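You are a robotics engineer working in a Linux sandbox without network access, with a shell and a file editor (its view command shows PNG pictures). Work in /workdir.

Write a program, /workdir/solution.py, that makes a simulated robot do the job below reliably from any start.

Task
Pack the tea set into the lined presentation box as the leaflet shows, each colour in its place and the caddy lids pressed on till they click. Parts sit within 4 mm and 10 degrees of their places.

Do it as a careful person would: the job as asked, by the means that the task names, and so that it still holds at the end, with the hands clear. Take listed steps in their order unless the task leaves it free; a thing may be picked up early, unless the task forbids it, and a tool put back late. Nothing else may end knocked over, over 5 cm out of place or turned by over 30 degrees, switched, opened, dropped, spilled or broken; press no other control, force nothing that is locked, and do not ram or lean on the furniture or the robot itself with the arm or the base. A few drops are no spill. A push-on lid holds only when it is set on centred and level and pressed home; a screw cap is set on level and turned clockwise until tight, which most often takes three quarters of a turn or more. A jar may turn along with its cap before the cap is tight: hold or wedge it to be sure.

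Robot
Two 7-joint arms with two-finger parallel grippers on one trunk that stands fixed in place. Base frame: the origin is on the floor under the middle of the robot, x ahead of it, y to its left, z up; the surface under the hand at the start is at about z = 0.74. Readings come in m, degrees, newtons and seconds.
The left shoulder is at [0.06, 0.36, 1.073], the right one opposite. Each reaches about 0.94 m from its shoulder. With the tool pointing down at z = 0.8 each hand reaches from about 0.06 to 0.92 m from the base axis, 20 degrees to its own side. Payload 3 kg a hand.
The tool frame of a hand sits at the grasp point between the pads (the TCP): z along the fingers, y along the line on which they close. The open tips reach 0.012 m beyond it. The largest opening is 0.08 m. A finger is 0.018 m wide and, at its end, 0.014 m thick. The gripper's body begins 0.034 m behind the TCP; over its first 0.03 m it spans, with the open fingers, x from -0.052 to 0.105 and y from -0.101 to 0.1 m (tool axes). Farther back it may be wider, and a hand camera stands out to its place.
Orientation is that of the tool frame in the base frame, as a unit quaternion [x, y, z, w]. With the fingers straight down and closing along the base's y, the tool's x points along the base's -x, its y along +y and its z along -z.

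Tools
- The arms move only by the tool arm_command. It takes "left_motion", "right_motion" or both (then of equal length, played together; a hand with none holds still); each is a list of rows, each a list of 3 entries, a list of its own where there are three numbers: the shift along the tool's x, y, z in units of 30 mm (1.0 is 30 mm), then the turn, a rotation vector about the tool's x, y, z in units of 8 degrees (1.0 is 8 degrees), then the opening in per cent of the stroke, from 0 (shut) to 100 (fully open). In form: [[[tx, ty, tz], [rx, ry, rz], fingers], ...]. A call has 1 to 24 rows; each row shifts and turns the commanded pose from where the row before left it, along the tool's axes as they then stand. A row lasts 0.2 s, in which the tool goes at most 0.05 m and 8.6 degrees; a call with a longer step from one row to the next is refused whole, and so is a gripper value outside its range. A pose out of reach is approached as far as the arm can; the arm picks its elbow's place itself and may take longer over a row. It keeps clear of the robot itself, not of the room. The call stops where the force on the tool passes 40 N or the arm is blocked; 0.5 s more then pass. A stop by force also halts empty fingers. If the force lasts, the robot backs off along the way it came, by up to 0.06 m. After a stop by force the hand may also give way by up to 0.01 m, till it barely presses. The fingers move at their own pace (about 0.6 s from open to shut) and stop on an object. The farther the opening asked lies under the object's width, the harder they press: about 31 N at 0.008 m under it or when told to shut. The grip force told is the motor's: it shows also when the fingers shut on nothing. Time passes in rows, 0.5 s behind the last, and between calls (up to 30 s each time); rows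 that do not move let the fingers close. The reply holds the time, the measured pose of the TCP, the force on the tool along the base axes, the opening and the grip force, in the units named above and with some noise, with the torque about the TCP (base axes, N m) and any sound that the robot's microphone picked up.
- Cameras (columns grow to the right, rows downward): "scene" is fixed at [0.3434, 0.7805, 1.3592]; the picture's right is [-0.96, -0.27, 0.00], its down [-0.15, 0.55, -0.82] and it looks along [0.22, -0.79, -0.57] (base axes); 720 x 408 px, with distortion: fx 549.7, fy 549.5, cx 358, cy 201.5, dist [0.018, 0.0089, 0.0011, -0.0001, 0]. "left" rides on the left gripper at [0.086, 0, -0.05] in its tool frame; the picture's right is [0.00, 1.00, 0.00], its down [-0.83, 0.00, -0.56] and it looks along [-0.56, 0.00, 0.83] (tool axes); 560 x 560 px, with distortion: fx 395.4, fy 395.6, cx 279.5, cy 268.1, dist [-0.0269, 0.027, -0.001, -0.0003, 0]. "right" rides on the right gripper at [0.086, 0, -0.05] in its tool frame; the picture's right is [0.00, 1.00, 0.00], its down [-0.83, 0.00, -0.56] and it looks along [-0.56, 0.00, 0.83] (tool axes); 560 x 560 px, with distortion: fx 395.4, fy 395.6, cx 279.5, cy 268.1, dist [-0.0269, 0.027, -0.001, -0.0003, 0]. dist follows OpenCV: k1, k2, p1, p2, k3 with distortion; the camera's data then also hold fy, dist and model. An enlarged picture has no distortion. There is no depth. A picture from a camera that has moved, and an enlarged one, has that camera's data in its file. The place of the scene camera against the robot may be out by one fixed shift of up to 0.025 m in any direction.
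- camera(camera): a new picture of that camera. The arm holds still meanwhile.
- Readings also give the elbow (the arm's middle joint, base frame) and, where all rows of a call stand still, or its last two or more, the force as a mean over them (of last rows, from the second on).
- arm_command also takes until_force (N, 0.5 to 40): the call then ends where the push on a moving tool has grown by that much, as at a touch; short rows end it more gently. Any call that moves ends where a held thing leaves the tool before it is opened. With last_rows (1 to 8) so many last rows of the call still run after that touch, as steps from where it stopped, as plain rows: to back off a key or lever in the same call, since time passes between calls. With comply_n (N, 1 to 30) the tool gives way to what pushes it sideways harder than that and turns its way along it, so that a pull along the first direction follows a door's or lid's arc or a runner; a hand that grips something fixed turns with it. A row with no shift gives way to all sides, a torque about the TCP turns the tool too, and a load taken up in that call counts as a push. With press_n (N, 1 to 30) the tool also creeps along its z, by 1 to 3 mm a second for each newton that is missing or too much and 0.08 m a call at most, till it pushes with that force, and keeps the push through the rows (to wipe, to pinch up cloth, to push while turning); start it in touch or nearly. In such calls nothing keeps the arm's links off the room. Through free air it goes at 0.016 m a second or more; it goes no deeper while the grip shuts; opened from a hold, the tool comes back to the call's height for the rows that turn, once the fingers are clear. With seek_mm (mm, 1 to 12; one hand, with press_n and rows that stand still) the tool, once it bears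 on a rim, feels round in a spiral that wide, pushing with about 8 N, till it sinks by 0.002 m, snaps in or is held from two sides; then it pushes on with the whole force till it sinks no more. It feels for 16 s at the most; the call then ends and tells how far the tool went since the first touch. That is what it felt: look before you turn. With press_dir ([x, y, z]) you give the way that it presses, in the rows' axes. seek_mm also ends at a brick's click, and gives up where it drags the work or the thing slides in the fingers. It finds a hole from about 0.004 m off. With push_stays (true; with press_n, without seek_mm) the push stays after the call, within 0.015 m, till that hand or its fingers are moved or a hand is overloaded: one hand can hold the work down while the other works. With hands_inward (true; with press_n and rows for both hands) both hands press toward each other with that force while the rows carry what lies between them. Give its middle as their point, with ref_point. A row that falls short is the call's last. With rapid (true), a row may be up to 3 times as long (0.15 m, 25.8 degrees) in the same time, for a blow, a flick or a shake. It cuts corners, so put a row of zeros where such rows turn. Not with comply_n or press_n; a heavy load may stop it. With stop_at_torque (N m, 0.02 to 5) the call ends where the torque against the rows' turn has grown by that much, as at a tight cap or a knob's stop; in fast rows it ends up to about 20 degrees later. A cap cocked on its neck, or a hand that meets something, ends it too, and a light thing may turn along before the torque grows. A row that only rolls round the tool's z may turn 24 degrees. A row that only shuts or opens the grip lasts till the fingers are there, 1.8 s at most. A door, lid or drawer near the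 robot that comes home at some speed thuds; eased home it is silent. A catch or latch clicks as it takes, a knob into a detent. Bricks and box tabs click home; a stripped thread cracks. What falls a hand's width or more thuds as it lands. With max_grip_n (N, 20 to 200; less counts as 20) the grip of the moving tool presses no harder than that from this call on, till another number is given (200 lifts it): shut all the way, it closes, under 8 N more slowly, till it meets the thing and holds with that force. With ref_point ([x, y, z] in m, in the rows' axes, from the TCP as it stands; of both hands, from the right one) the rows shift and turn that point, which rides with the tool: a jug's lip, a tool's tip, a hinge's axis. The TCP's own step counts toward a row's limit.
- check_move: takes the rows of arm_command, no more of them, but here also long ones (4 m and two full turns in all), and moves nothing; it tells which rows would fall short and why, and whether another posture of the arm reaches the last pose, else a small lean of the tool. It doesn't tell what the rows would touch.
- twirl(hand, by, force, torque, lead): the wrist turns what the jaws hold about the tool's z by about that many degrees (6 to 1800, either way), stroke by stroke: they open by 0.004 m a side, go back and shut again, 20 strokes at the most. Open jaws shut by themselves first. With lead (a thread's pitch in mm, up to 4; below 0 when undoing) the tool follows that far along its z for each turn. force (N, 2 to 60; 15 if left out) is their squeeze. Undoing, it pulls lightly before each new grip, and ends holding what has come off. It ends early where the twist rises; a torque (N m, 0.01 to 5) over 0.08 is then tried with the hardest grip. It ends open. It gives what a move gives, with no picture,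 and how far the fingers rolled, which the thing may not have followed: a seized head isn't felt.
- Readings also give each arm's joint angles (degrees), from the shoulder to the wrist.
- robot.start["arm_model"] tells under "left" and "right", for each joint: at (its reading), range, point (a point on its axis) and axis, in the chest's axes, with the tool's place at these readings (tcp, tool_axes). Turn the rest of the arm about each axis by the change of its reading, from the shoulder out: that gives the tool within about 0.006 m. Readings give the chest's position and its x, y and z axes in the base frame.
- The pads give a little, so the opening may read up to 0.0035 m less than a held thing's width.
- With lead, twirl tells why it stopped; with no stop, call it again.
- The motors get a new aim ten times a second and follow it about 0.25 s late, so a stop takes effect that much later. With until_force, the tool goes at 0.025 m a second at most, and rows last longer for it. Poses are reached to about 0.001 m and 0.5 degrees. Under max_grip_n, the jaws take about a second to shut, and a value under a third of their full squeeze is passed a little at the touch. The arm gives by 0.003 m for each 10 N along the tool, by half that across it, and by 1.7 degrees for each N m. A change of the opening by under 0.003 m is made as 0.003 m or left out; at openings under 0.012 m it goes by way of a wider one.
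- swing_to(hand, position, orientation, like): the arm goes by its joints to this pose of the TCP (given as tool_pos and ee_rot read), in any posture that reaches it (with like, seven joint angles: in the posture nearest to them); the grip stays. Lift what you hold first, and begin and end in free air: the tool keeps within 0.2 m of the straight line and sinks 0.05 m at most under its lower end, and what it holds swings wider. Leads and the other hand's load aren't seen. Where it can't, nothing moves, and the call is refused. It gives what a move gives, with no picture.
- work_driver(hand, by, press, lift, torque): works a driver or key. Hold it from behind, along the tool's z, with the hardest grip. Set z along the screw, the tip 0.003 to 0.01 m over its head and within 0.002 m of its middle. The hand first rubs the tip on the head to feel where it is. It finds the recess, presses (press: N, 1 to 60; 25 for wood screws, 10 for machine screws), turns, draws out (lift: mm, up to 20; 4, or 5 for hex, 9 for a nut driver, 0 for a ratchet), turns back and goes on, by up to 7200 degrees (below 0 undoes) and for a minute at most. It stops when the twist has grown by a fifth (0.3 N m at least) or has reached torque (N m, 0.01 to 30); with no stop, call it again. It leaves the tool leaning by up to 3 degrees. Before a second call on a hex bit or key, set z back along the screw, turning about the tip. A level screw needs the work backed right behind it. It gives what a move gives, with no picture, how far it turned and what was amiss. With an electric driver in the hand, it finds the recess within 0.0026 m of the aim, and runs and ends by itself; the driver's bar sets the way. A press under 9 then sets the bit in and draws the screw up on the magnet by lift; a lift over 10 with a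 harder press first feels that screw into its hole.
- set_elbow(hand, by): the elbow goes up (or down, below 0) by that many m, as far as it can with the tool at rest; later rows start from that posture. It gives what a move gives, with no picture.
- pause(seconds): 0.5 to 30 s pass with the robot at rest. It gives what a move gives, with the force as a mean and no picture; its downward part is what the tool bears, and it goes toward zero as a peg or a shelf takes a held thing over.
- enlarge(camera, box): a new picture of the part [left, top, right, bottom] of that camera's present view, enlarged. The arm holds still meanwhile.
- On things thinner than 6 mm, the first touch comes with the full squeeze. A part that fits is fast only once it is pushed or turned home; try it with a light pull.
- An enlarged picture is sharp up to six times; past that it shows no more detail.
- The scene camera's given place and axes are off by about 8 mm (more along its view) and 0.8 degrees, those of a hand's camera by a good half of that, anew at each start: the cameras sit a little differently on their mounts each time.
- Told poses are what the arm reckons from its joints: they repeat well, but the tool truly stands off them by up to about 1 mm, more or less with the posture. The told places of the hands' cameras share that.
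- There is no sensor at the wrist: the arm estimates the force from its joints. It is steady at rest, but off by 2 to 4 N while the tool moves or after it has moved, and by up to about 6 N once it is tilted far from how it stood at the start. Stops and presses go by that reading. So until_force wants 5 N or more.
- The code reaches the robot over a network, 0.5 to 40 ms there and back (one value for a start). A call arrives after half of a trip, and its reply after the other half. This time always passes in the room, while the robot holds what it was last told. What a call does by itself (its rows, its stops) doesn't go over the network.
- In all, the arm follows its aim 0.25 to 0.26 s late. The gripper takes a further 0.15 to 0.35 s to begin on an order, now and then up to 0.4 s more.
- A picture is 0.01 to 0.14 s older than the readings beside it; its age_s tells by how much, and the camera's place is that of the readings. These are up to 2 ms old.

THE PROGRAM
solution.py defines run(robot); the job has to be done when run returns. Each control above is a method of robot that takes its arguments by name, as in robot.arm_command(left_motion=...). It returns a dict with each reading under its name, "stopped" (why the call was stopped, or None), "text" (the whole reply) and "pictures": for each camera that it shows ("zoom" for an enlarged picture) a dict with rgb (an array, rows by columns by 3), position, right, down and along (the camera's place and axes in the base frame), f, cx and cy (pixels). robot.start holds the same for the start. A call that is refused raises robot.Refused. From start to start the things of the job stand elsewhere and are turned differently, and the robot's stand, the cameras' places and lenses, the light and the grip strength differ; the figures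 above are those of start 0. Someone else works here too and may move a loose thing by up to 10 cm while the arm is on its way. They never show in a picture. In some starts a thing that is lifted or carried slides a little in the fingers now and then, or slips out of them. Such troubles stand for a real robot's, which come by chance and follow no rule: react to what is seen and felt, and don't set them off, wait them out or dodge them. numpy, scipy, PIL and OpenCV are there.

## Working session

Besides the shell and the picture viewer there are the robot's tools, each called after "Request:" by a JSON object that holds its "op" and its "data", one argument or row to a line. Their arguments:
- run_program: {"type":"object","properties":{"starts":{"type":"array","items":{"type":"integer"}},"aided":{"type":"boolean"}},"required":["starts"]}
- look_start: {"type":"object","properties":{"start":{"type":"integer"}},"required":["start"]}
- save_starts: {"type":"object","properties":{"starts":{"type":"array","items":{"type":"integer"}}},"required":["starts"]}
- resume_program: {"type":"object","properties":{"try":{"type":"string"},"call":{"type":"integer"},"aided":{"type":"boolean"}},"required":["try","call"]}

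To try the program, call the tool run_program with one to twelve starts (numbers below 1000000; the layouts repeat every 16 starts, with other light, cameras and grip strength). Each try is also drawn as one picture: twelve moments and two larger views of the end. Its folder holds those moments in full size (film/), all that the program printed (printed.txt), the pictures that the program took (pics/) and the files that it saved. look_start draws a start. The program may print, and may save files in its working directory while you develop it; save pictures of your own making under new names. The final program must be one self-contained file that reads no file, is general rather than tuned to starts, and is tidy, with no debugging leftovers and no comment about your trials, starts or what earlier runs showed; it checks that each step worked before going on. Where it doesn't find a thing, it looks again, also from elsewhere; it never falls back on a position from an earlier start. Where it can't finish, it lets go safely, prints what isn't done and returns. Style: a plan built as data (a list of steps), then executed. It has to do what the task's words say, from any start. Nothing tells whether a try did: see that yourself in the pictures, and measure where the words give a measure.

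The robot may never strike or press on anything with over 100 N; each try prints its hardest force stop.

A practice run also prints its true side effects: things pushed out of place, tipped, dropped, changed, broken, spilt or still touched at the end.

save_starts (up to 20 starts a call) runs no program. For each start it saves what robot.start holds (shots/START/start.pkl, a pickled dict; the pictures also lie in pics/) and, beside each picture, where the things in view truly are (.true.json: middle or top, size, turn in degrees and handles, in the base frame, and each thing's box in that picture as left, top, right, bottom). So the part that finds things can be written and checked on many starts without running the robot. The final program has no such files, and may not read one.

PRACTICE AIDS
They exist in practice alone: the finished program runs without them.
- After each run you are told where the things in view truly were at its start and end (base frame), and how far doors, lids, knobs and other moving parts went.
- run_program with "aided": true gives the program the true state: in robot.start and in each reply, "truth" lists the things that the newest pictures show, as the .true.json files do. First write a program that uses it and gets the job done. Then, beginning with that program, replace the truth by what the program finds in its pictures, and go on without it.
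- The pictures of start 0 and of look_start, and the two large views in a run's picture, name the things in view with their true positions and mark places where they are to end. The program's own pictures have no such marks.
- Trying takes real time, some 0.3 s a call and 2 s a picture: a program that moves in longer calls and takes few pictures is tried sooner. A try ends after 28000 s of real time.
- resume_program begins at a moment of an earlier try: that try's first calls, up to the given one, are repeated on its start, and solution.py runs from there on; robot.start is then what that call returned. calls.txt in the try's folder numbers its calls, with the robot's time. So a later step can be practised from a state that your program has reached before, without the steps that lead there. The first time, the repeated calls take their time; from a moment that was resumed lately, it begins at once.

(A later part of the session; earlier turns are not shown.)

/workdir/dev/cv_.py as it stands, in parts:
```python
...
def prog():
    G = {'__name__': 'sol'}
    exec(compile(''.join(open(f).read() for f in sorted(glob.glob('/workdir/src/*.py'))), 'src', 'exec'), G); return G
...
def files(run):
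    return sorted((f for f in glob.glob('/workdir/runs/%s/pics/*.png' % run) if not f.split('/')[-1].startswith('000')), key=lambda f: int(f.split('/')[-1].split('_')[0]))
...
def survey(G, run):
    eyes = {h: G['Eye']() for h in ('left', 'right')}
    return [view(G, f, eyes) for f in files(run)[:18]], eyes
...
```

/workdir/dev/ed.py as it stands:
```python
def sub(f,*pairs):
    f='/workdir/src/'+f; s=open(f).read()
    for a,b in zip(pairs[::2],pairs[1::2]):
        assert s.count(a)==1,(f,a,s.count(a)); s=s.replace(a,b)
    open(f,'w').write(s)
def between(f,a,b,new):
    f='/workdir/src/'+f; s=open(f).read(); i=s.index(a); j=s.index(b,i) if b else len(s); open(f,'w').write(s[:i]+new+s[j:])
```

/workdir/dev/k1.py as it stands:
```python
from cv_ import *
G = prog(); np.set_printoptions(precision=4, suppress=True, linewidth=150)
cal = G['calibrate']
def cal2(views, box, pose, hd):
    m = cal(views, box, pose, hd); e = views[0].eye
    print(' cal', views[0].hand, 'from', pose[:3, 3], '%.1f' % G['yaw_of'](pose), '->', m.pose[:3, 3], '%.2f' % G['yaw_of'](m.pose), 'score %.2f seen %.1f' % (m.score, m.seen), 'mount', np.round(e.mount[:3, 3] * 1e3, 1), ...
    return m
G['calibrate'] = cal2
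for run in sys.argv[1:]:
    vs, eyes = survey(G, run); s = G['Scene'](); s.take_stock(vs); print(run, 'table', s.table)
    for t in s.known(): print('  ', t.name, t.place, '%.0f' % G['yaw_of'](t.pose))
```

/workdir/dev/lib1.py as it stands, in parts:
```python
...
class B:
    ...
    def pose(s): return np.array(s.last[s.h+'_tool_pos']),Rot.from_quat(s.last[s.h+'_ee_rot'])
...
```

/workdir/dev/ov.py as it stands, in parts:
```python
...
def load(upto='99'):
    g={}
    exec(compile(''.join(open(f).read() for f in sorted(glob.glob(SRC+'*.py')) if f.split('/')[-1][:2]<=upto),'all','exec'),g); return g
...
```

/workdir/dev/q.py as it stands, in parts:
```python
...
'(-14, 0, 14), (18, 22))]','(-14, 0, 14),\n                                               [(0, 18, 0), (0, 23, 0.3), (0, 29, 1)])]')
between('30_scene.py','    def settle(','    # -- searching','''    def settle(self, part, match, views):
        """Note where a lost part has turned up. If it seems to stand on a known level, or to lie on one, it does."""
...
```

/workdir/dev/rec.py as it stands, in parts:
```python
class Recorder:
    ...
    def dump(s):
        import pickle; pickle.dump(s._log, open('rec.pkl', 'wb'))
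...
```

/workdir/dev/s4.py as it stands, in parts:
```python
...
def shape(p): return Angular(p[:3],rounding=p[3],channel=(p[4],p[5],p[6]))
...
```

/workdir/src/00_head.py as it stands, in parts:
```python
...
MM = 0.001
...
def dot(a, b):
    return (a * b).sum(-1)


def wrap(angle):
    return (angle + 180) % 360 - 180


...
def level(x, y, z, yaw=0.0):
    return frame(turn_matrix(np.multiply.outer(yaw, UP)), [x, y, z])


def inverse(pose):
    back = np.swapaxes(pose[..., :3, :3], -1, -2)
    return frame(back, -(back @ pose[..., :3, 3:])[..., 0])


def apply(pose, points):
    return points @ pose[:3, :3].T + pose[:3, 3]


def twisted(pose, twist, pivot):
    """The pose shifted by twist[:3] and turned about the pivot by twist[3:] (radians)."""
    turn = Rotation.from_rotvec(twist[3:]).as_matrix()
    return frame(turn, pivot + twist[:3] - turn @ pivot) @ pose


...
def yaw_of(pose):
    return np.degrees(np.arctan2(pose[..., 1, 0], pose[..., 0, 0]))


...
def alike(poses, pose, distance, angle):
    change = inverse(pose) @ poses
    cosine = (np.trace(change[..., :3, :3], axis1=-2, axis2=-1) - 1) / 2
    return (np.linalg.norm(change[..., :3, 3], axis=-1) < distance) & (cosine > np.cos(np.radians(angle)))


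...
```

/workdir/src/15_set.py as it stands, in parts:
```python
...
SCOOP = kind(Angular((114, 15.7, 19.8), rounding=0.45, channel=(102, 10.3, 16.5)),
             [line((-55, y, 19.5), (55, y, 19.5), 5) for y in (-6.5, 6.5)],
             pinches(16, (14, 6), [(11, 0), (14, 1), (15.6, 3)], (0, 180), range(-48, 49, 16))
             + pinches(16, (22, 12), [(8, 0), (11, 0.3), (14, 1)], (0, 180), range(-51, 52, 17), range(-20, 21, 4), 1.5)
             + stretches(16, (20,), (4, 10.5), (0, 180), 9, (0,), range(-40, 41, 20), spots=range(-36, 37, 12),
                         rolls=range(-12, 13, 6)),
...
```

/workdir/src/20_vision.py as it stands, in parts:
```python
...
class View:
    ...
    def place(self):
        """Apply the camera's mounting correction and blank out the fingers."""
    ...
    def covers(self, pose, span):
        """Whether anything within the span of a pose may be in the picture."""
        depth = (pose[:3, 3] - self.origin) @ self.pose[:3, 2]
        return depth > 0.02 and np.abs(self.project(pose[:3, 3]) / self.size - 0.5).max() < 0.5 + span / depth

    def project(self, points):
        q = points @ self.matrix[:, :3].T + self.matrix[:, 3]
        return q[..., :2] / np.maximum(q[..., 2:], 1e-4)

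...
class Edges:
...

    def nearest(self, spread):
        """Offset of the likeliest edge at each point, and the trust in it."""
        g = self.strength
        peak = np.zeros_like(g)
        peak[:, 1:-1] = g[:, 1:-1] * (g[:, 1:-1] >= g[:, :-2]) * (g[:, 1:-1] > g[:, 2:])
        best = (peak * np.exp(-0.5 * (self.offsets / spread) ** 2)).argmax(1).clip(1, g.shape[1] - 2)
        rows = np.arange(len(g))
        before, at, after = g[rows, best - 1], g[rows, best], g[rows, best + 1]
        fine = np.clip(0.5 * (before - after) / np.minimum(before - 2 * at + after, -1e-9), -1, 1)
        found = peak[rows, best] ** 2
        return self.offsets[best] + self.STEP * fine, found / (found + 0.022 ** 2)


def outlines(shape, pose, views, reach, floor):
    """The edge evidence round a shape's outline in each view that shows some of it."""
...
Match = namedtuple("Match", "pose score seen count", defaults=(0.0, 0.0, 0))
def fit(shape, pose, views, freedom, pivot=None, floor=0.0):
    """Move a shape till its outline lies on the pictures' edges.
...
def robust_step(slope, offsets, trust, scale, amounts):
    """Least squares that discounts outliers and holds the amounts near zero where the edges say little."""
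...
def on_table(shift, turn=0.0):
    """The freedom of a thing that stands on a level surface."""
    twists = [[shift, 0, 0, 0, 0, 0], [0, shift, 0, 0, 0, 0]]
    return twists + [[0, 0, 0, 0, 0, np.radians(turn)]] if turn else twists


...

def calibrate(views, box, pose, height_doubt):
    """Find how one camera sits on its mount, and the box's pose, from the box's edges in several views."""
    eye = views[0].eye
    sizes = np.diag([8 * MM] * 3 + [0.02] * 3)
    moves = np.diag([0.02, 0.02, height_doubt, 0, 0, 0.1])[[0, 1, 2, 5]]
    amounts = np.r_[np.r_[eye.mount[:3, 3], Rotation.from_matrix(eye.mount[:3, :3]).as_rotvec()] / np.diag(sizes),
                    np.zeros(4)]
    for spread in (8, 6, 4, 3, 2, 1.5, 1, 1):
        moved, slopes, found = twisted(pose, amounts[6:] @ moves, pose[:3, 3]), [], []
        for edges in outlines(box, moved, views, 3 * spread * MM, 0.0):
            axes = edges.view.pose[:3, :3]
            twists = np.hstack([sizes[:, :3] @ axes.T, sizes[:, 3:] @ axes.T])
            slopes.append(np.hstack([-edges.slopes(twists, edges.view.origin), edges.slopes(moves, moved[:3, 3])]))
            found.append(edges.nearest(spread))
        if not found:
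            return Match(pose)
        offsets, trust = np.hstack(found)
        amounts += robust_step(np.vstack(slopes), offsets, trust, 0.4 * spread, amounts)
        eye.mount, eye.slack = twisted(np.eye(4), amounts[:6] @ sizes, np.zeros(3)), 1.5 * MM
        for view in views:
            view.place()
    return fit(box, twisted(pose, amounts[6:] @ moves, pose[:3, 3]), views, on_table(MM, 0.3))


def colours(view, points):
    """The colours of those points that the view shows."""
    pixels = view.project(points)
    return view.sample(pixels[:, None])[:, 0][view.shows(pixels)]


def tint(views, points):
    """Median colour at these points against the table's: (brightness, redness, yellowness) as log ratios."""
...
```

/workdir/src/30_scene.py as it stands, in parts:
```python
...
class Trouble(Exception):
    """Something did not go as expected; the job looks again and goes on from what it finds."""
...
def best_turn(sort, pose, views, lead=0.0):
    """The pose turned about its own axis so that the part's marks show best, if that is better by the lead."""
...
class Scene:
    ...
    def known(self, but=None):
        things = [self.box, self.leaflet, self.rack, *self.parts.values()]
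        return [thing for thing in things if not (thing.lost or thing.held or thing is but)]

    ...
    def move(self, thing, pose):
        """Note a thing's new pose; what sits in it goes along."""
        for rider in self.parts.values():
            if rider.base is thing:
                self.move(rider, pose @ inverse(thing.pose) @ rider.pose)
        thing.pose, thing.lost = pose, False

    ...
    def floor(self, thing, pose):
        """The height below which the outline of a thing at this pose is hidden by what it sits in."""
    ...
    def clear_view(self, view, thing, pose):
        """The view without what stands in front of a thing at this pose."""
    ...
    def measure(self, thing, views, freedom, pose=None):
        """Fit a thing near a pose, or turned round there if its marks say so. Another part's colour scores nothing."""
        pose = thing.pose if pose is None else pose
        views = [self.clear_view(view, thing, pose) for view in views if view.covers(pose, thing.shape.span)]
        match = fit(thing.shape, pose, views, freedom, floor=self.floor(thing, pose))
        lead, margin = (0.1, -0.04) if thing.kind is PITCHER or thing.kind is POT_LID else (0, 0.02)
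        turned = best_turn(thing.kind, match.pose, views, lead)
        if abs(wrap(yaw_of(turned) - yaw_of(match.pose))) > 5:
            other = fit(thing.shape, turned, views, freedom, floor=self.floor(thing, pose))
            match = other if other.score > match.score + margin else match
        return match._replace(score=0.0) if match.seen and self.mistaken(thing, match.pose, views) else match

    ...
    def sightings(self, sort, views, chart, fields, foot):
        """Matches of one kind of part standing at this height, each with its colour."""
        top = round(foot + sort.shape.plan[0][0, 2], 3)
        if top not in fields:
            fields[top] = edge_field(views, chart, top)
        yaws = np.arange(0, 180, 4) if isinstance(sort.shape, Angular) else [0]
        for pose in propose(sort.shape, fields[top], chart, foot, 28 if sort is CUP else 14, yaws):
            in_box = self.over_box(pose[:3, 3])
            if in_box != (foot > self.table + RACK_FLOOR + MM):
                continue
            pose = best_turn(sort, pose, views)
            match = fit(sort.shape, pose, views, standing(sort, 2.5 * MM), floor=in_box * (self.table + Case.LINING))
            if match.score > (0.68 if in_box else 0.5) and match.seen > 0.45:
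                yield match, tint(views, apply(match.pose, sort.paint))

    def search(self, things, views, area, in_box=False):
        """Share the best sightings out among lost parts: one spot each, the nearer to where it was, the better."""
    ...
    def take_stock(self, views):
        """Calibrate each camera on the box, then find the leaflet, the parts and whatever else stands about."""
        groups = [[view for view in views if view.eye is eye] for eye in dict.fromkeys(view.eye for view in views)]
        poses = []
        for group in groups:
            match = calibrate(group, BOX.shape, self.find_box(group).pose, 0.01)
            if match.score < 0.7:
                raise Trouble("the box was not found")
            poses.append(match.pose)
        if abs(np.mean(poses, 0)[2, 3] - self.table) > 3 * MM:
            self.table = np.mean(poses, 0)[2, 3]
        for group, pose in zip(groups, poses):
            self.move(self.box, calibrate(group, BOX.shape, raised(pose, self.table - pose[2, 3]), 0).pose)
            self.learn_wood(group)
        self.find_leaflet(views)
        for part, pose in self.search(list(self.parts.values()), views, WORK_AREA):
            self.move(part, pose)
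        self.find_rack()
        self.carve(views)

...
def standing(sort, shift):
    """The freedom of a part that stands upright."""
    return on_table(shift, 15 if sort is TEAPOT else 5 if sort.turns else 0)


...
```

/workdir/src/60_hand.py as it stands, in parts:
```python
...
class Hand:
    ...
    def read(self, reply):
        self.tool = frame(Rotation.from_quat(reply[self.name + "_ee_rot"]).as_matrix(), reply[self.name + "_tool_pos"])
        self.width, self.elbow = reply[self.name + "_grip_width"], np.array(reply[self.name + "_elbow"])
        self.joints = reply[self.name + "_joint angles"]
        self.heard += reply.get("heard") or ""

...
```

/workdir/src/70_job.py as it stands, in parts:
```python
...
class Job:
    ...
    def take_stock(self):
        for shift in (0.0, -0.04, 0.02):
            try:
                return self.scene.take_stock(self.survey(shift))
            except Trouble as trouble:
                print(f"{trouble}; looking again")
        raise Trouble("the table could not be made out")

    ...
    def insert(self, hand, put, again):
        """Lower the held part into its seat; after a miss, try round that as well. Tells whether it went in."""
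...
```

```bash
cd /workdir; python3 - <<'E'
import sys
sys.path.insert(0,'dev')
from ed import *
s=open('src/20_vision.py').read()
a=s.index('def calibrate('); b=s.index('def colours(')
s=s[:a]+'''def calibrate(views, box, pose, height_doubt):
    """Find how one camera sits on its mount, and the box's pose, from the box's edges in several views.

    The first steps go by where each view alone puts the box, the later ones by the nearest edges.
    """
    eye = views[0].eye
    sizes = np.diag([8 * MM] * 3 + [0.02] * 3)
    moves = np.diag([0.02, 0.02, height_doubt, 0, 0, 0.1])[[0, 1, 2, 5]]
    amounts = np.r_[np.r_[eye.mount[:3, 3], Rotation.from_matrix(eye.mount[:3, :3]).as_rotvec()] / np.diag(sizes),
                    np.zeros(4)]
    alone = {view: fit(box, pose, [view], on_table(22 * MM, 2) + [[0, 0, 18 * MM, 0, 0, 0]]) for view in views}
    shown = {view: inverse(view.pose) @ match.pose for view, match in alone.items() if match.score > 0.7}
    for spread in (16, 8, 4, 3, 2, 1.5, 1, 1):
        moved, slopes, found = twisted(pose, amounts[6:] @ moves, pose[:3, 3]), [], []
        for edges in outlines(box, moved, shown if spread > 3 else views, 3 * spread * MM, 0.0):
            view = edges.view
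            twists = np.hstack([sizes[:, :3] @ view.pose[:3, :3].T, sizes[:, 3:] @ view.pose[:3, :3].T])
            slopes.append(np.hstack([-edges.slopes(twists, view.origin), edges.slopes(moves, moved[:3, 3])]))
            found.append(edges.toward(view.pose @ shown[view] @ inverse(moved)) if spread > 3
                         else edges.nearest(spread))
        if not found:
            return Match(pose)
        offsets, trust = np.hstack(found)
        amounts += robust_step(np.vstack(slopes), offsets, trust, 0.4 * spread, amounts)
        eye.mount, eye.slack = twisted(np.eye(4), amounts[:6] @ sizes, np.zeros(3)), 1.5 * MM
        for view in views:
            view.place()
    return fit(box, twisted(pose, amounts[6:] @ moves, pose[:3, 3]), views, on_table(MM, 0.3))


'''+s[b:]
s=s.replace('''    def nearest(self, spread):
''','''    def toward(self, change):
        """Offset at each point to the outline of the shape moved by this change, and the trust in it."""
        return dot(self.view.project(apply(change, self.points)) - self.pixels, self.across), np.ones(len(self.points))

    def nearest(self, spread):
''')
open('src/20_vision.py','w').write(s)
E
cd dev; sed -i 's/r = .%.2f. % m.score/r = "%.2f" % m.score/' k3.py; export OMP_NUM_THREADS=1 OPENBLAS_NUM_THREADS=1; time (python3 k3.py 0 > o1.txt &  python3 k3.py 1 > o2.txt; wait); cat o1.txt o2.txt | wc -l; cat o1.txt o2.txt | grep ">\|none" | cut -c1-220; head -5 o1.txt
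```

```text
92
023_start68 left [ 0.7 -0.7  6.4] [ 0.1 -0.3  0.2] 0.97(0.2)
023_start68 left [ 6.8  4.9 -7. ] [-0.7 -0.3  0. ] 0.97(0.1)
023_start71 left [-12.1  -1.1 -12.5] [-0.4 -0.3 -0.2] 0.98(-2.0)
023_start71 left [ 2.1  5.4 -1.3] [ 0.7 -0.4  0.2] 0.98(-1.9)
023_start74 left [ 4.7  0.5 -7.4] [-0.5 -0.2  0.1] 0.98(-0.3)
real	1m49.232s
user	3m27.320s
sys	0m7.028s
```

```bash
cd /workdir; python3 - <<'E'
import sys
sys.path.insert(0,'dev')
from ed import *
sub('30_scene.py', '''            if match.score < 0.7:
                raise Trouble("the box was not found")
            poses''', '''            if match.score < 0.87:
                raise Trouble("the box was not made out clearly")
            poses''')
E
cd dev; export OMP_NUM_THREADS=1 OPENBLAS_NUM_THREADS=1; python3 k1.py 037_start142 037_start140 | grep "cal\|table\|scoop"; cat > k4.py <<'E'
from cv_ import *
run, a, b = sys.argv[1], int(sys.argv[2]), int(sys.argv[3]); fs = files(run)[a:b or None]; S = 300
ims = [cv2.putText(cv2.resize(cv2.imread(f), (S, S), interpolation=cv2.INTER_AREA), '%d %s' % (files(run).index(f), f.split('/')[-1][:5]), (4, 16), 0, .55, (255, 255, 255), 2) for f in fs]
while len(ims) % 6: ims.append(0 * ims[0])
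cv2.imwrite('a.png', np.vstack([np.hstack(ims[k:k + 6]) for k in range(0, len(ims), 6)]))
E
python3 k4.py 037_start140 -36 -6
```

```text
 cal left from [ 0.626 -0.03   0.74 ] -87.8 -> [ 0.6288 -0.043   0.74  ] -88.18 score 0.99 seen 3.1 mount [-5.9  4.6 -9.3] [-0.24  0.03 -0.23]
 cal right from [ 0.6236 -0.0438  0.74  ] -87.8 -> [ 0.6284 -0.0424  0.74  ] -88.24 score 0.98 seen 4.0 mount [0.6 3.7 4.2] [ 0.04 -0.2   0.33]
 cal left from [ 0.6288 -0.043   0.74  ] -88.2 -> [ 0.6288 -0.043   0.74  ] -88.18 score 0.98 seen 3.1 mount [-5.9  4.6 -9.3] [-0.24  0.03 -0.23]
 cal right from [ 0.6284 -0.0424  0.74  ] -88.2 -> [ 0.6284 -0.0424  0.74  ] -88.24 score 0.98 seen 4.0 mount [0.6 3.7 4.2] [ 0.04 -0.2   0.33]
037_start142 table 0.74
   scoop [ 0.7852 -0.2135  0.74  ] -81
 cal left from [ 0.6295 -0.0001  0.74  ] -89.8 -> [ 0.6308 -0.      0.7393] -90.02 score 0.99 seen 3.3 mount [0.5 3.  4.9] [0.16 0.15 0.55]
 cal right from [ 0.6327 -0.0008  0.74  ] -90.5 -> [ 0.6307 -0.0002  0.7406] -90.00 score 0.98 seen 3.5 mount [-5.2  1.8 -8.1] [ 0.52  0.4  -0.01]
 cal left from [ 0.6308 -0.      0.74  ] -90.0 -> [0.6307 0.     0.74  ] -90.02 score 0.99 seen 3.3 mount [0.5 3.1 4.4] [0.15 0.16 0.54]
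 cal right from [ 0.6307 -0.0002  0.74  ] -90.0 -> [ 0.6308 -0.0002  0.74  ] -90.00 score 0.98 seen 3.5 mount [-5.3  1.7 -7.7] [ 0.53  0.41 -0.01]
037_start140 table 0.74
   scoop [ 0.7707 -0.2955  0.74  ] 18
```

View /workdir/dev/a.png

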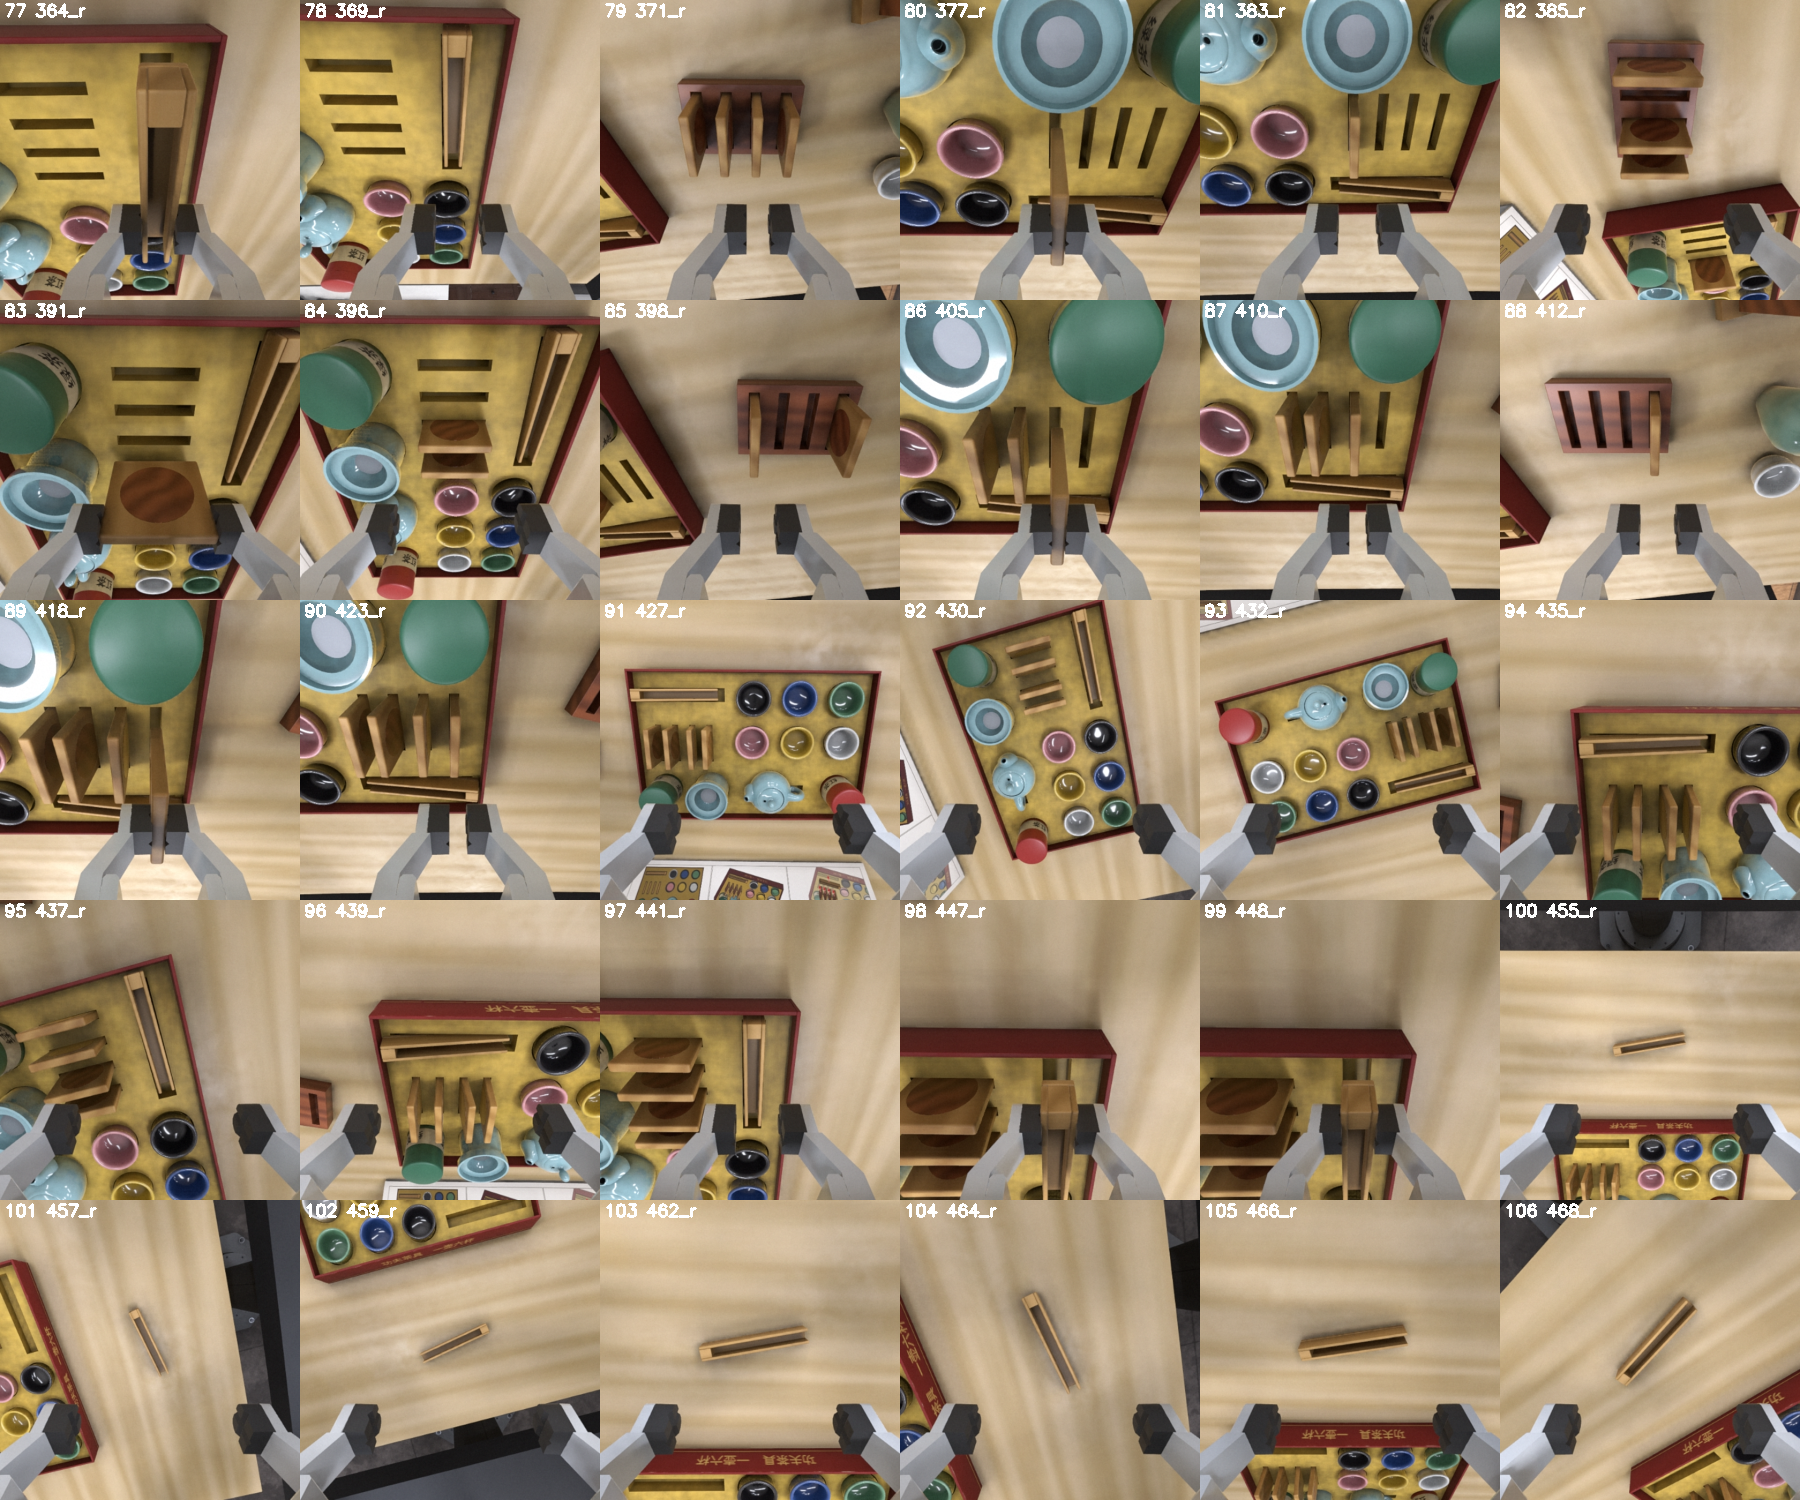

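```bash
cd /workdir/dev; export OMP_NUM_THREADS=1 OPENBLAS_NUM_THREADS=1; python3 k4.py 037_start140 66 78; grep -h "scoop" ../runs/036_start124/log.txt | head -5 | cut -c1-150; grep -n "class Angular" -A48 ../src/10_shapes.py
```

```text
 273  516.9 == CHOOSE scoop right direct price 2.6 [0.783, -0.29, 0.763] [18.0, -0.0, 0.0] open 30.0  1.5s
 276  525.9   final scoop right direct price 1.7 [0.782, -0.291, 0.763] [18.0, -0.0, 0.0] open 30.0  0.3s
124:class Angular:
125-    """A block (length, width, height) with rounded edges. It may have a channel (length, width, depth) in its top
126-    that is open toward x, or a disc of some radius inlaid in each of its faces across x. All in mm."""
127-
128-    def __init__(self, size, rounding=0.0, channel=(0, 0, 0), disc=0):
129-        half, self.rounding = np.array(size) * [0.5, 0.5, 1] * MM, rounding * MM
130-        low, high = half * [-1, -1, 0], half
131-        self.height, self.span, self.skin = high[2], np.hypot(*high[:2]), block_skin(low, high)
132-        self.hull, self.edges, self.inlays = corners((low, high)), [], []
133-        core, (length, width, depth) = corners((low, high), -self.rounding), np.array(channel) * MM
134-        for a, b in itertools.combinations(core, 2):
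135-            if (a != b).sum() == 1 and not (length and (np.minimum(a, b) == core[-1])[::2].all()):
136-                faces = np.diag(np.where(a == core[-1], 1.0, -1.0))[a == b]
137-                self.edges.append((faces, *line(a, b, min(3 * MM, np.linalg.norm(b - a) / 12))))
138-        for face, inward in ((UP, [length, 0, 0]), (np.array([1, 0, 0]), depth * UP)) if length else ():
139-            ends = [high * [1, 0, 1] - np.multiply(k, inward) + [0, y, 0] for k, y in (
140-                (0, high[1]), (0, width / 2), (1, width / 2), (1, -width / 2), (0, -width / 2), (0, -high[1]))]
141-            self.inlays += [(face, *line(a, b, np.clip(np.abs(a - b).max() / 8, MM, 3 * MM)))
142-                            for a, b in zip(ends, ends[1:])]
143-        self.plan = joined([oblong(0, 0, *np.array(size) * MM, 3 * MM)] + [inlay[1:] for inlay in self.inlays[1:4]])
144-        for side in (-1, 1) if disc else ():
145-            points = ring(disc * MM, side * high[0], 40)[0][:, ::-1] + high[2] / 2 * UP
146-            self.inlays.append((np.array([side, 0, 0]), *loop(points)))
147-
148-    def outline(self, eye):
149-        curves = [(points, along) for face, points, along in self.inlays if face @ unit(eye - points[0]) > 0.15]
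150-        for faces, points, along in self.edges:
151-            ray, out = unit(eye - points[0]), faces.sum(0)
152-            if (faces @ ray).max() > 0.03:
153-                side = unit(np.cross(along[0], ray))
154-                side = unit(out) if (faces @ ray).min() > 0.03 else side * np.sign(side @ out)
155-                curves.append((points + self.rounding * side, along))
156-        return joined(curves)
157-
158-
159-class Case:
160-    """The presentation box. Its x runs along the long side and its y toward the back."""
161-    LINING, FLOOR = 24 * MM, 10 * MM
162-    HOLES = [(-131, 64, 23.9), (-28, 64, 30.4), (62, 64, 26.9), (131, 64, 23.9)] + [
163-        (x, y, 23.1) for y in (-12, -74) for x in (-128, -64, 0)]
164-    SLOTS = [(x, -8, 8.45, 55.9) for x in (62, 87, 112, 137)] + [(98, -78, 118, 18.9)]
165-
166-    def __init__(self):
167-        self.half, self.height, self.span = np.array([168, 111]) * MM, 38 * MM, 202 * MM
168-        self.plan = joined([ring(r * MM, self.LINING, 36, (x * MM, y * MM)) for x, y, r in self.HOLES]
169-                           + [oblong(*np.array(slot) * MM, self.LINING, 5 * MM) for slot in self.SLOTS])
170-        walls = block_skin(np.r_[-self.half, 0], np.r_[self.half, self.height])
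171-        walls = walls[(np.abs(walls[:, :2]) == self.half).any(1)]
172-        inner = walls[walls[:, 2] > self.LINING] * np.r_[1 - 3 * MM / self.half, 1]
```

View /workdir/dev/a.png

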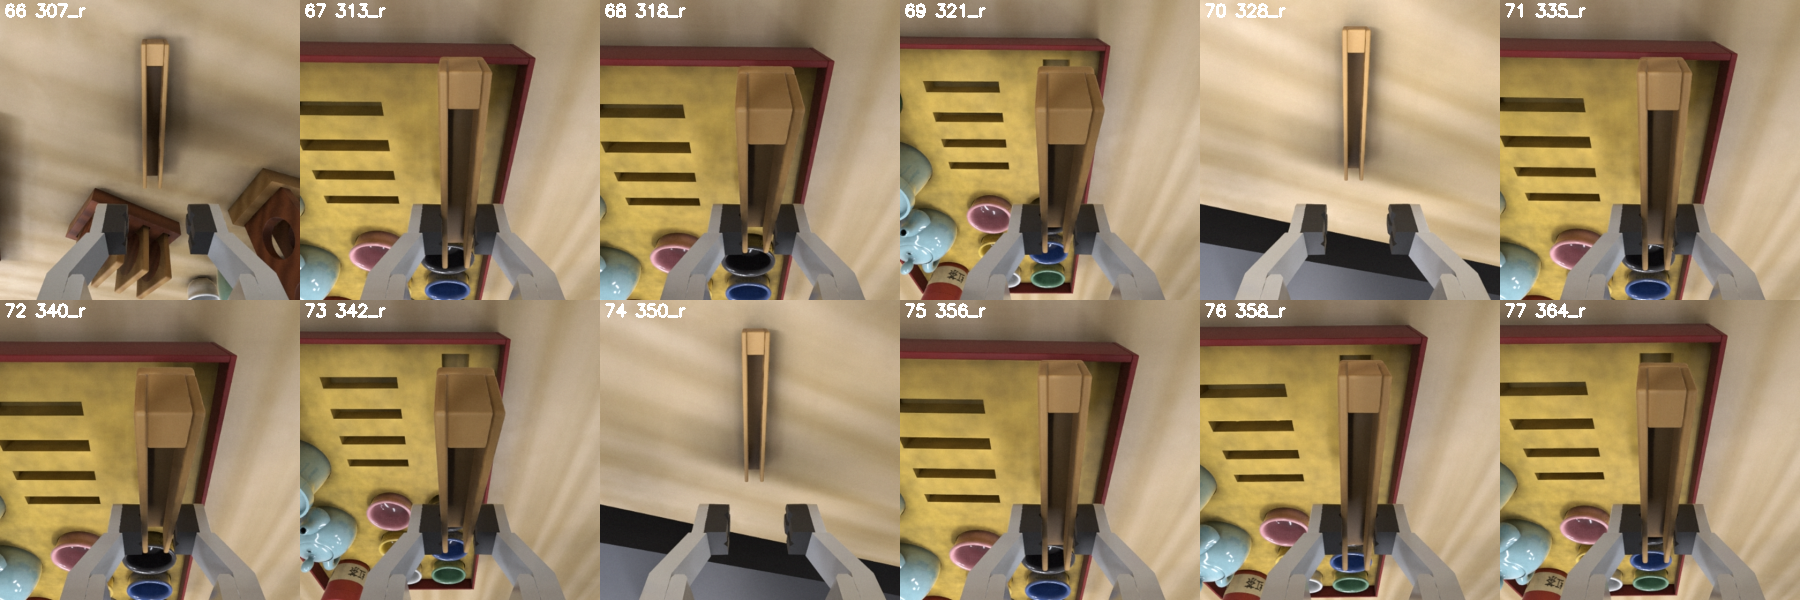

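```bash
cd /workdir/dev; cat > k5.py <<'E'
"""full take_stock on many runs; stores poses"""
from cv_ import *
import time, pickle
G = prog()
runs = sorted(r for r in os.listdir('/workdir/runs') if r[:3] in sys.argv[3:])
out = {}
for run in runs[int(sys.argv[1])::2]:
    fs = files(run)[:18]
    if len(fs) < 18 or not all('left' in f for f in fs[:9]) or not all('right' in f for f in fs[9:]): continue
    vs, eyes = survey(G, run); s = G['Scene']()
    try: s.take_stock(vs)
    except G['Trouble'] as e: print(run, e); continue
    out[run] = dict(table=s.table, poses={t.name: t.pose for t in s.known()}, eyes={h: (e.mount, e.wood) for h, e in eyes.items()}, taken=s.taken, clutter=s.clutter)
    pickle.dump(out, open('%s_%s.pkl' % (sys.argv[2], sys.argv[1]), 'wb'))
E
cat > k6.py <<'E'
import pickle, sys, numpy as np, glob
d = {}
for f in glob.glob(sys.argv[1] + '_?.pkl'): d.update(pickle.load(open(f, 'rb')))
yaw = lambda p: np.degrees(np.arctan2(p[1, 0], p[0, 0])); wrap = lambda a: (a + 180) % 360 - 180
print(len(d), 'runs; tables', {round(v['table'], 4) for v in d.values()})
for L in range(16):
    rs = [r for r in sorted(d) if int(r.split('start')[1]) % 16 == L]
    names = set().union(*(d[r]['poses'] for r in rs)) if rs else ()
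    for n in sorted(names):
        if n.startswith('coaster'): continue
        P = {r: d[r]['poses'][n] for r in rs if n in d[r]['poses']}
        for r in rs:
            if r not in P: print('L', L, r, n, 'MISSING')
        med = np.median([p[:3, 3] for p in P.values()], 0); ys = [yaw(p) for p in P.values()]; my = min(ys, key=lambda a: np.abs(wrap(np.array(ys) - a)).sum())
        for r, p in P.items():
            e, a = np.linalg.norm(p[:3, 3] - med) * 1e3, wrap(yaw(p) - my)
            if e > (8 if n == 'leaflet' else 3) or (abs(a) > 12 and n in ('scoop', 'teapot', 'pitcher', 'pot lid')): print('L', L, r, n, 'off %.1f mm %.0f deg' % (e, a), 'of', len(P))
    for r in rs:
        if sum(n.startswith('coaster') for n in d[r]['poses']) < 4: print(r, 'coaster missing')
E
export OMP_NUM_THREADS=1 OPENBLAS_NUM_THREADS=1; (python3 k5.py 0 stockA 023 030 032 035 036 037 > o1.txt 2>&1 &  python3 k5.py 1 stockA 023 030 032 035 036 037 > o2.txt 2>&1; wait); cat o1.txt o2.txt; python3 k6.py stockA
```

```text
Still running in the background as job /tmp/bash_jobs.1000/f094c291b989 (pid 14564).
```

```bash
cat /tmp/bash_jobs.1000/f094c291b989/stdout /tmp/bash_jobs.1000/f094c291b989/stderr
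```

```text
66 runs; tables {0.74}
L 0 032_start96 pot lid off 3.1 mm 0 deg of 4
L 0 032_start96 teapot off 3.1 mm 0 deg of 4
L 2 032_start98 pitcher off 1.2 mm 156 deg of 4
L 6 023_start70 pitcher off 1.1 mm -166 deg of 4
L 7 032_start103 scoop off 12.7 mm -180 deg of 4
L 9 035_start121 yellow cup MISSING
L 10 023_start74 pitcher off 0.5 mm -136 deg of 4
L 12 037_start140 scoop off 12.2 mm -180 deg of 5
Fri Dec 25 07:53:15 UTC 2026
```

```bash
cd /workdir/dev; cat > k7.py <<'E'
"""scoop hypotheses, in the survey and in each close view that shows it at its first place"""
from cv_ import *
import pickle
G = prog(); globals().update({k: G[k] for k in ('level', 'fit', 'SCOOP', 'MM', 'standing', 'best_turn', 'yaw_of', 'wrap', 'apply')})
d = {}
for f in glob.glob('stockA_?.pkl'): d.update(pickle.load(open(f, 'rb')))
for run in sorted(d)[int(sys.argv[1])::2]:
    D = d[run]; s = G['Scene'](); eyes = {h: G['Eye']() for h in D['eyes']}
    for h, e in eyes.items(): e.mount, e.wood = D['eyes'][h]; e.slack = 1.5e-3
    for n, p in D['poses'].items(): s.move(getattr(s, n) if n in ('box', 'leaflet', 'rack') else s[n], p)
    t = s['scoop']; pose = t.pose
    if run in ('032_start103', '037_start140'): pose = pose @ level(.012, 0, 0, 180)
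    def scores(vs):
        vs = [s.clear_view(v, t, pose) for v in vs if v.covers(pose, t.shape.span)]
        return ' '.join('%.2f' % fit(t.shape, pose @ level(x * MM, 0, 0, a), vs, standing(SCOOP, 4 * MM)).score for x, a in ((0, 0), (0, 180), (12, 180), (12, 0), (-12, 0)))
    fs = files(run); line = '%-13s L%2d ' % (run, int(run.split('start')[1]) % 16) + scores([view(G, f, eyes) for f in fs[:18]])
    for f in fs[18:]:
        j = json.load(open(f[:-4] + '.json')); r = pose[:3, 3] - j['position']
        if np.linalg.norm(r) < .21 and r @ j['along'] / np.linalg.norm(r) > .93:
            line += ' | %s ' % f.split('/')[-1][:3] + scores([view(G, f, eyes, .03)]); break
    print(line, flush=True)
E
export OMP_NUM_THREADS=1 OPENBLAS_NUM_THREADS=1; (python3 k7.py 0 > o1.txt 2>&1 &  python3 k7.py 1 > o2.txt 2>&1; wait); sort -k2,3 o1.txt o2.txt | cut -c5-
```

```text
start3    L 3 0.87 0.83 0.69 0.68 0.71 | 473 0.92 0.86 0.74 0.74 0.76
start4    L 4 0.86 0.80 0.67 0.67 0.68 | 498 0.86 0.81 0.68 0.65 0.64
start8    L 8 0.92 0.88 0.75 0.75 0.78 | 507 0.91 0.82 0.77 0.77 0.88
start96   L 0 0.89 0.84 0.72 0.71 0.73 | 446 0.95 0.89 0.83 0.85 0.84
start98   L 2 0.85 0.80 0.69 0.69 0.69 | 304 0.94 0.86 0.80 0.79 0.81
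start83   L 3 0.87 0.83 0.67 0.67 0.70 | 417 0.92 0.86 0.76 0.74 0.76
start99   L 3 0.86 0.81 0.67 0.67 0.69 | 372 0.88 0.83 0.71 0.69 0.72
start68   L 4 0.91 0.86 0.73 0.73 0.75 | 500 0.67 0.72 0.64 0.62 0.65
start69   L 5 0.87 0.82 0.72 0.70 0.75 | 281 0.86 0.84 0.69 0.70 0.71
start70   L 6 0.90 0.85 0.73 0.74 0.72 | 349 0.94 0.90 0.93 0.92 0.82
start71   L 7 0.91 0.88 0.75 0.75 0.73 | 352 0.93 0.78 0.64 0.67 0.69
start72   L 8 0.91 0.86 0.73 0.72 0.75 | 338 0.94 0.87 0.76 0.76 0.87
start73   L 9 0.88 0.83 0.69 0.69 0.71 | 282 0.92 0.87 0.76 0.70 0.68
start74   L10 0.82 0.77 0.66 0.65 0.67 | 429 0.91 0.85 0.68 0.61 0.66
start11   L11 0.82 0.79 0.68 0.69 0.69 | 479 0.95 0.89 0.83 0.85 0.84
start75   L11 0.90 0.86 0.72 0.72 0.74 | 364 0.96 0.89 0.82 0.85 0.83
start76   L12 0.87 0.85 0.70 0.67 0.70 | 312 0.90 0.89 0.69 0.67 0.71
start12   L12 0.87 0.85 0.67 0.63 0.67 | 507 0.84 0.81 0.60 0.62 0.63
start77   L13 0.82 0.78 0.65 0.64 0.68 | 301 0.92 0.89 0.75 0.70 0.74
start13   L13 0.89 0.84 0.69 0.68 0.73 | 391 0.93 0.87 0.76 0.68 0.70
start78   L14 0.79 0.76 0.65 0.66 0.67 | 346 0.90 0.89 0.72 0.73 0.71
start112  L 0 0.78 0.74 0.61 0.62 0.64 | 456 0.97 0.91 0.87 0.86 0.85
start128  L 0 0.85 0.80 0.67 0.66 0.65 | 393 0.96 0.89 0.83 0.84 0.84
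start144  L 0 0.89 0.85 0.71 0.71 0.73 | 374 0.96 0.88 0.85 0.85 0.84
start113  L 1 0.85 0.80 0.69 0.69 0.69 | 394 0.90 0.85 0.76 0.71 0.70
start129  L 1 0.86 0.81 0.67 0.66 0.69 | 365 0.91 0.83 0.75 0.70 0.69
start145  L 1 0.89 0.83 0.71 0.71 0.72 | 401 0.94 0.87 0.81 0.82 0.90
start114  L 2 0.85 0.81 0.68 0.68 0.68 | 314 0.94 0.88 0.81 0.81 0.83
start130  L 2 0.84 0.80 0.68 0.69 0.67 | 337 0.96 0.90 0.83 0.85 0.85
start146  L 2 0.88 0.84 0.70 0.71 0.70 | 316 0.97 0.89 0.82 0.82 0.84
start115  L 3 0.87 0.84 0.67 0.67 0.72 | 369 0.88 0.83 0.71 0.71 0.73
start131  L 3 0.85 0.82 0.67 0.66 0.71 | 372 0.90 0.85 0.81 0.78 0.77
start147  L 3 0.88 0.83 0.64 0.67 0.71 | 372 0.86 0.79 0.65 0.66 0.70
start100  L 4 0.91 0.86 0.73 0.73 0.73 | 401 0.92 0.86 0.72 0.67 0.65
start116  L 4 0.81 0.78 0.68 0.67 0.66 | 413 0.91 0.86 0.74 0.68 0.69
start132  L 4 0.92 0.87 0.76 0.77 0.76 | 426 0.92 0.88 0.76 0.74 0.71
start117  L 5 0.87 0.83 0.72 0.69 0.75 | 356 0.86 0.86 0.70 0.72 0.67
start133  L 5 0.90 0.86 0.74 0.71 0.78 | 317 0.88 0.85 0.68 0.66 0.69
start102  L 6 0.91 0.85 0.72 0.73 0.73 | 368 0.95 0.90 0.93 0.91 0.82
start118  L 6 0.91 0.88 0.72 0.73 0.74 | 350 0.97 0.88 0.90 0.88 0.83
start134  L 6 0.92 0.87 0.76 0.77 0.76 | 349 0.94 0.90 0.93 0.92 0.83
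start103  L 7 0.89 0.86 0.74 0.73 0.74 | 367 0.94 0.82 0.71 0.69 0.69
start119  L 7 0.87 0.83 0.74 0.73 0.69 | 350 0.89 0.86 0.74 0.69 0.68
start135  L 7 0.92 0.88 0.75 0.75 0.77 | 360 0.92 0.86 0.75 0.71 0.67
start104  L 8 0.91 0.87 0.72 0.71 0.74 | 345 0.88 0.85 0.76 0.75 0.76
start120  L 8 0.92 0.86 0.74 0.73 0.74 | 338 0.96 0.90 0.78 0.76 0.82
start136  L 8 0.88 0.84 0.71 0.71 0.72 | 337 0.83 0.76 0.66 0.67 0.79
start121  L 9 0.84 0.82 0.66 0.65 0.71 | 335 0.94 0.89 0.76 0.70 0.71
start137  L 9 0.87 0.82 0.66 0.65 0.69 | 307 0.92 0.85 0.74 0.70 0.71
start122  L10 0.82 0.77 0.68 0.67 0.69 | 279 0.91 0.82 0.69 0.65 0.69
start106  L10 0.84 0.80 0.69 0.68 0.71 | 279 0.94 0.88 0.68 0.63 0.66
start138  L10 0.88 0.83 0.72 0.70 0.74 | 283 0.92 0.85 0.68 0.63 0.70
start139  L11 0.83 0.78 0.68 0.67 0.69 | 380 0.90 0.83 0.78 0.79 0.78
start107  L11 0.84 0.78 0.66 0.67 0.69 | 366 0.93 0.86 0.82 0.83 0.80
start123  L11 0.87 0.83 0.72 0.71 0.73 | 374 0.94 0.87 0.78 0.82 0.81
start108  L12 0.87 0.84 0.69 0.66 0.70 | 341 0.90 0.85 0.64 0.58 0.66
start140  L12 0.87 0.86 0.71 0.67 0.71 | 307 0.90 0.84 0.69 0.72 0.69
start124  L12 0.90 0.88 0.69 0.66 0.71 | 316 0.93 0.89 0.67 0.70 0.72
start141  L13 0.84 0.80 0.66 0.65 0.68 | 288 0.89 0.86 0.73 0.70 0.72
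start125  L13 0.87 0.83 0.70 0.69 0.74 | 291 0.94 0.89 0.77 0.73 0.70
start110  L14 0.81 0.76 0.66 0.66 0.66 | 369 0.86 0.83 0.70 0.70 0.66
start126  L14 0.87 0.82 0.70 0.71 0.73 | 344 0.89 0.86 0.71 0.66 0.69
start142  L14 0.90 0.85 0.73 0.74 0.75 | 185 0.91 0.87 0.67 0.68 0.67
start111  L15 0.86 0.80 0.64 0.65 0.66 | 374 0.96 0.95 0.92 0.91 0.85
start127  L15 0.88 0.83 0.68 0.69 0.67 | 368 0.96 0.97 0.95 0.91 0.85
start143  L15 0.90 0.86 0.72 0.69 0.68 | 366 0.96 0.96 0.94 0.92 0.87
```

```bash
cd /workdir; python3 - <<'E'
import sys
sys.path.insert(0,'dev')
from ed import *
sub('30_scene.py', '''        turned = best_turn(thing.kind, match.pose, views, lead)
        if abs(wrap(yaw_of(turned) - yaw_of(match.pose))) > 5:
            other = fit(thing.shape, turned, views, freedom, floor=self.floor(thing, pose))
            match = other if other.score > match.score + margin else match
''', '''        rivals = [(best_turn(thing.kind, match.pose, views, lead), margin)]
        if thing.kind is SCOOP:     # its channel alone looks the same from either end
            rivals.append((match.pose @ level(12 * MM, 0, 0, 180), 0.08))
        for rival, margin in rivals:
            if not alike(rival, match.pose, MM, 5):
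                other = fit(thing.shape, rival, views, freedom, floor=self.floor(thing, pose))
                match = other if other.score > match.score + margin else match
''', '''        yaws = np.arange(0, 180, 4) if isinstance(sort.shape, Angular) else [0]
''', '''        yaws = np.arange(0, 360 / len(sort.turns), 4) if isinstance(sort.shape, Angular) else [0]
''')
E
cd dev; cat > k8.py <<'E'
from cv_ import *
import pickle
G = prog(); globals().update({k: G[k] for k in ('level', 'fit', 'SCOOP', 'MM', 'standing', 'best_turn', 'yaw_of', 'wrap', 'apply', 'inverse')})
d = {}
for f in glob.glob('stockA_?.pkl'): d.update(pickle.load(open(f, 'rb')))
for run in sorted(d)[int(sys.argv[1])::2]:
    D = d[run]; s = G['Scene'](); eyes = {h: G['Eye']() for h in D['eyes']}
    for h, e in eyes.items(): e.mount, e.wood = D['eyes'][h]; e.slack = 1.5e-3
    for n, p in D['poses'].items():
        if n in ('box', 'leaflet'): s.move(getattr(s, n), p)
    t = s['scoop']; pose = D['poses']['scoop']
    if run in ('032_start103', '037_start140'): pose = pose @ level(.012, 0, 0, 180)
    def off(p): o = inverse(pose) @ p; return '%5.1f %4.0f' % (o[0, 3] * 1e3, yaw_of(o)), abs(o[0, 3]) > .003 or abs(yaw_of(o)) > 5
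    fs = files(run); r = s.search([t], [view(G, f, eyes) for f in fs[:18]], (pose[:2, 3] - .12, pose[:2, 3] + .12)); res = [off(r[0][1])]
    for n, p in D['poses'].items(): s.move(getattr(s, n) if n in ('box', 'leaflet', 'rack') else s[n], p)
    for f in fs[18:]:
        j = json.load(open(f[:-4] + '.json')); r = pose[:3, 3] - j['position']
        if np.linalg.norm(r) < .21 and r @ j['along'] / np.linalg.norm(r) > .93:
            v = view(G, f, eyes, .03)
            res += [off(s.measure(t, [v], standing(SCOOP, 4 * MM), p).pose) for p in (pose, pose @ level(.012, 0, 0, 180), pose @ level(0, 0, 0, 180))]; break
    print(run, 'BAD' * any(b for _, b in res), *[a + ' |' for a, _ in res], flush=True)
E
export OMP_NUM_THREADS=1 OPENBLAS_NUM_THREADS=1; (python3 k8.py 0 > o1.txt 2>&1 &  python3 k8.py 1 > o2.txt 2>&1; wait); cat o1.txt o2.txt | wc -l; grep -h "BAD\|Error\|start140\|start103" o1.txt o2.txt
```

```text
66
023_start68 BAD  -0.0    0 |  -3.1   -0 |  11.1  180 |  -2.1  180 |
023_start70 BAD  -0.0    0 |  -0.5    0 |  11.8 -180 |  -0.2 -180 |
023_start72 BAD  -0.0    0 |  -0.3    0 |  -0.3    0 |  -0.6 -180 |
023_start76 BAD  -0.0    0 |  -0.5   -0 |  -0.5   -0 |  -0.5 -180 |
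023_start78 BAD  -0.0   -0 |  -1.6    0 |  -1.6    0 |  -1.3 -180 |
032_start103    0.7   -0 |  -0.1   -0 |  -0.1   -0 |  -0.1   -0 |
032_start111 BAD   0.0    0 |  -0.8   -0 |  10.4  180 |  -0.2  180 |
035_start118 BAD   0.0    0 |   0.4   -0 |  12.9  180 |   0.4   -0 |
036_start134 BAD  -0.0    0 |  -0.3   -0 |  11.5  180 |  -0.2  180 |
037_start136 BAD  -0.0    0 |  -1.1   -0 |  -1.1   -0 |  -1.9  180 |
037_start140   -0.9   -0 |  -0.1   -0 |  -0.1   -0 |  -0.1   -0 |
023_start69 BAD   0.0    0 |  -0.9    0 |  -0.9    0 |  -0.7  180 |
030_start8 BAD  -0.0    0 |   0.2    0 |   0.2    0 |  -1.1 -180 |
032_start102 BAD   0.0   -0 |  -0.8   -0 |  11.3  180 |  -0.4  180 |
032_start104 BAD  -0.0   -0 |  -0.9    0 |  -0.9    0 |  -1.0 -180 |
035_start117 BAD   0.0    0 |  -1.0    0 |  -1.1    0 |  -0.7 -180 |
036_start127 BAD  -0.0   -0 |  -0.2   -0 |  11.8  180 |   0.3  180 |
037_start143 BAD  -0.0    0 |   0.3    0 |  12.0 -180 |   0.7 -180 |
```

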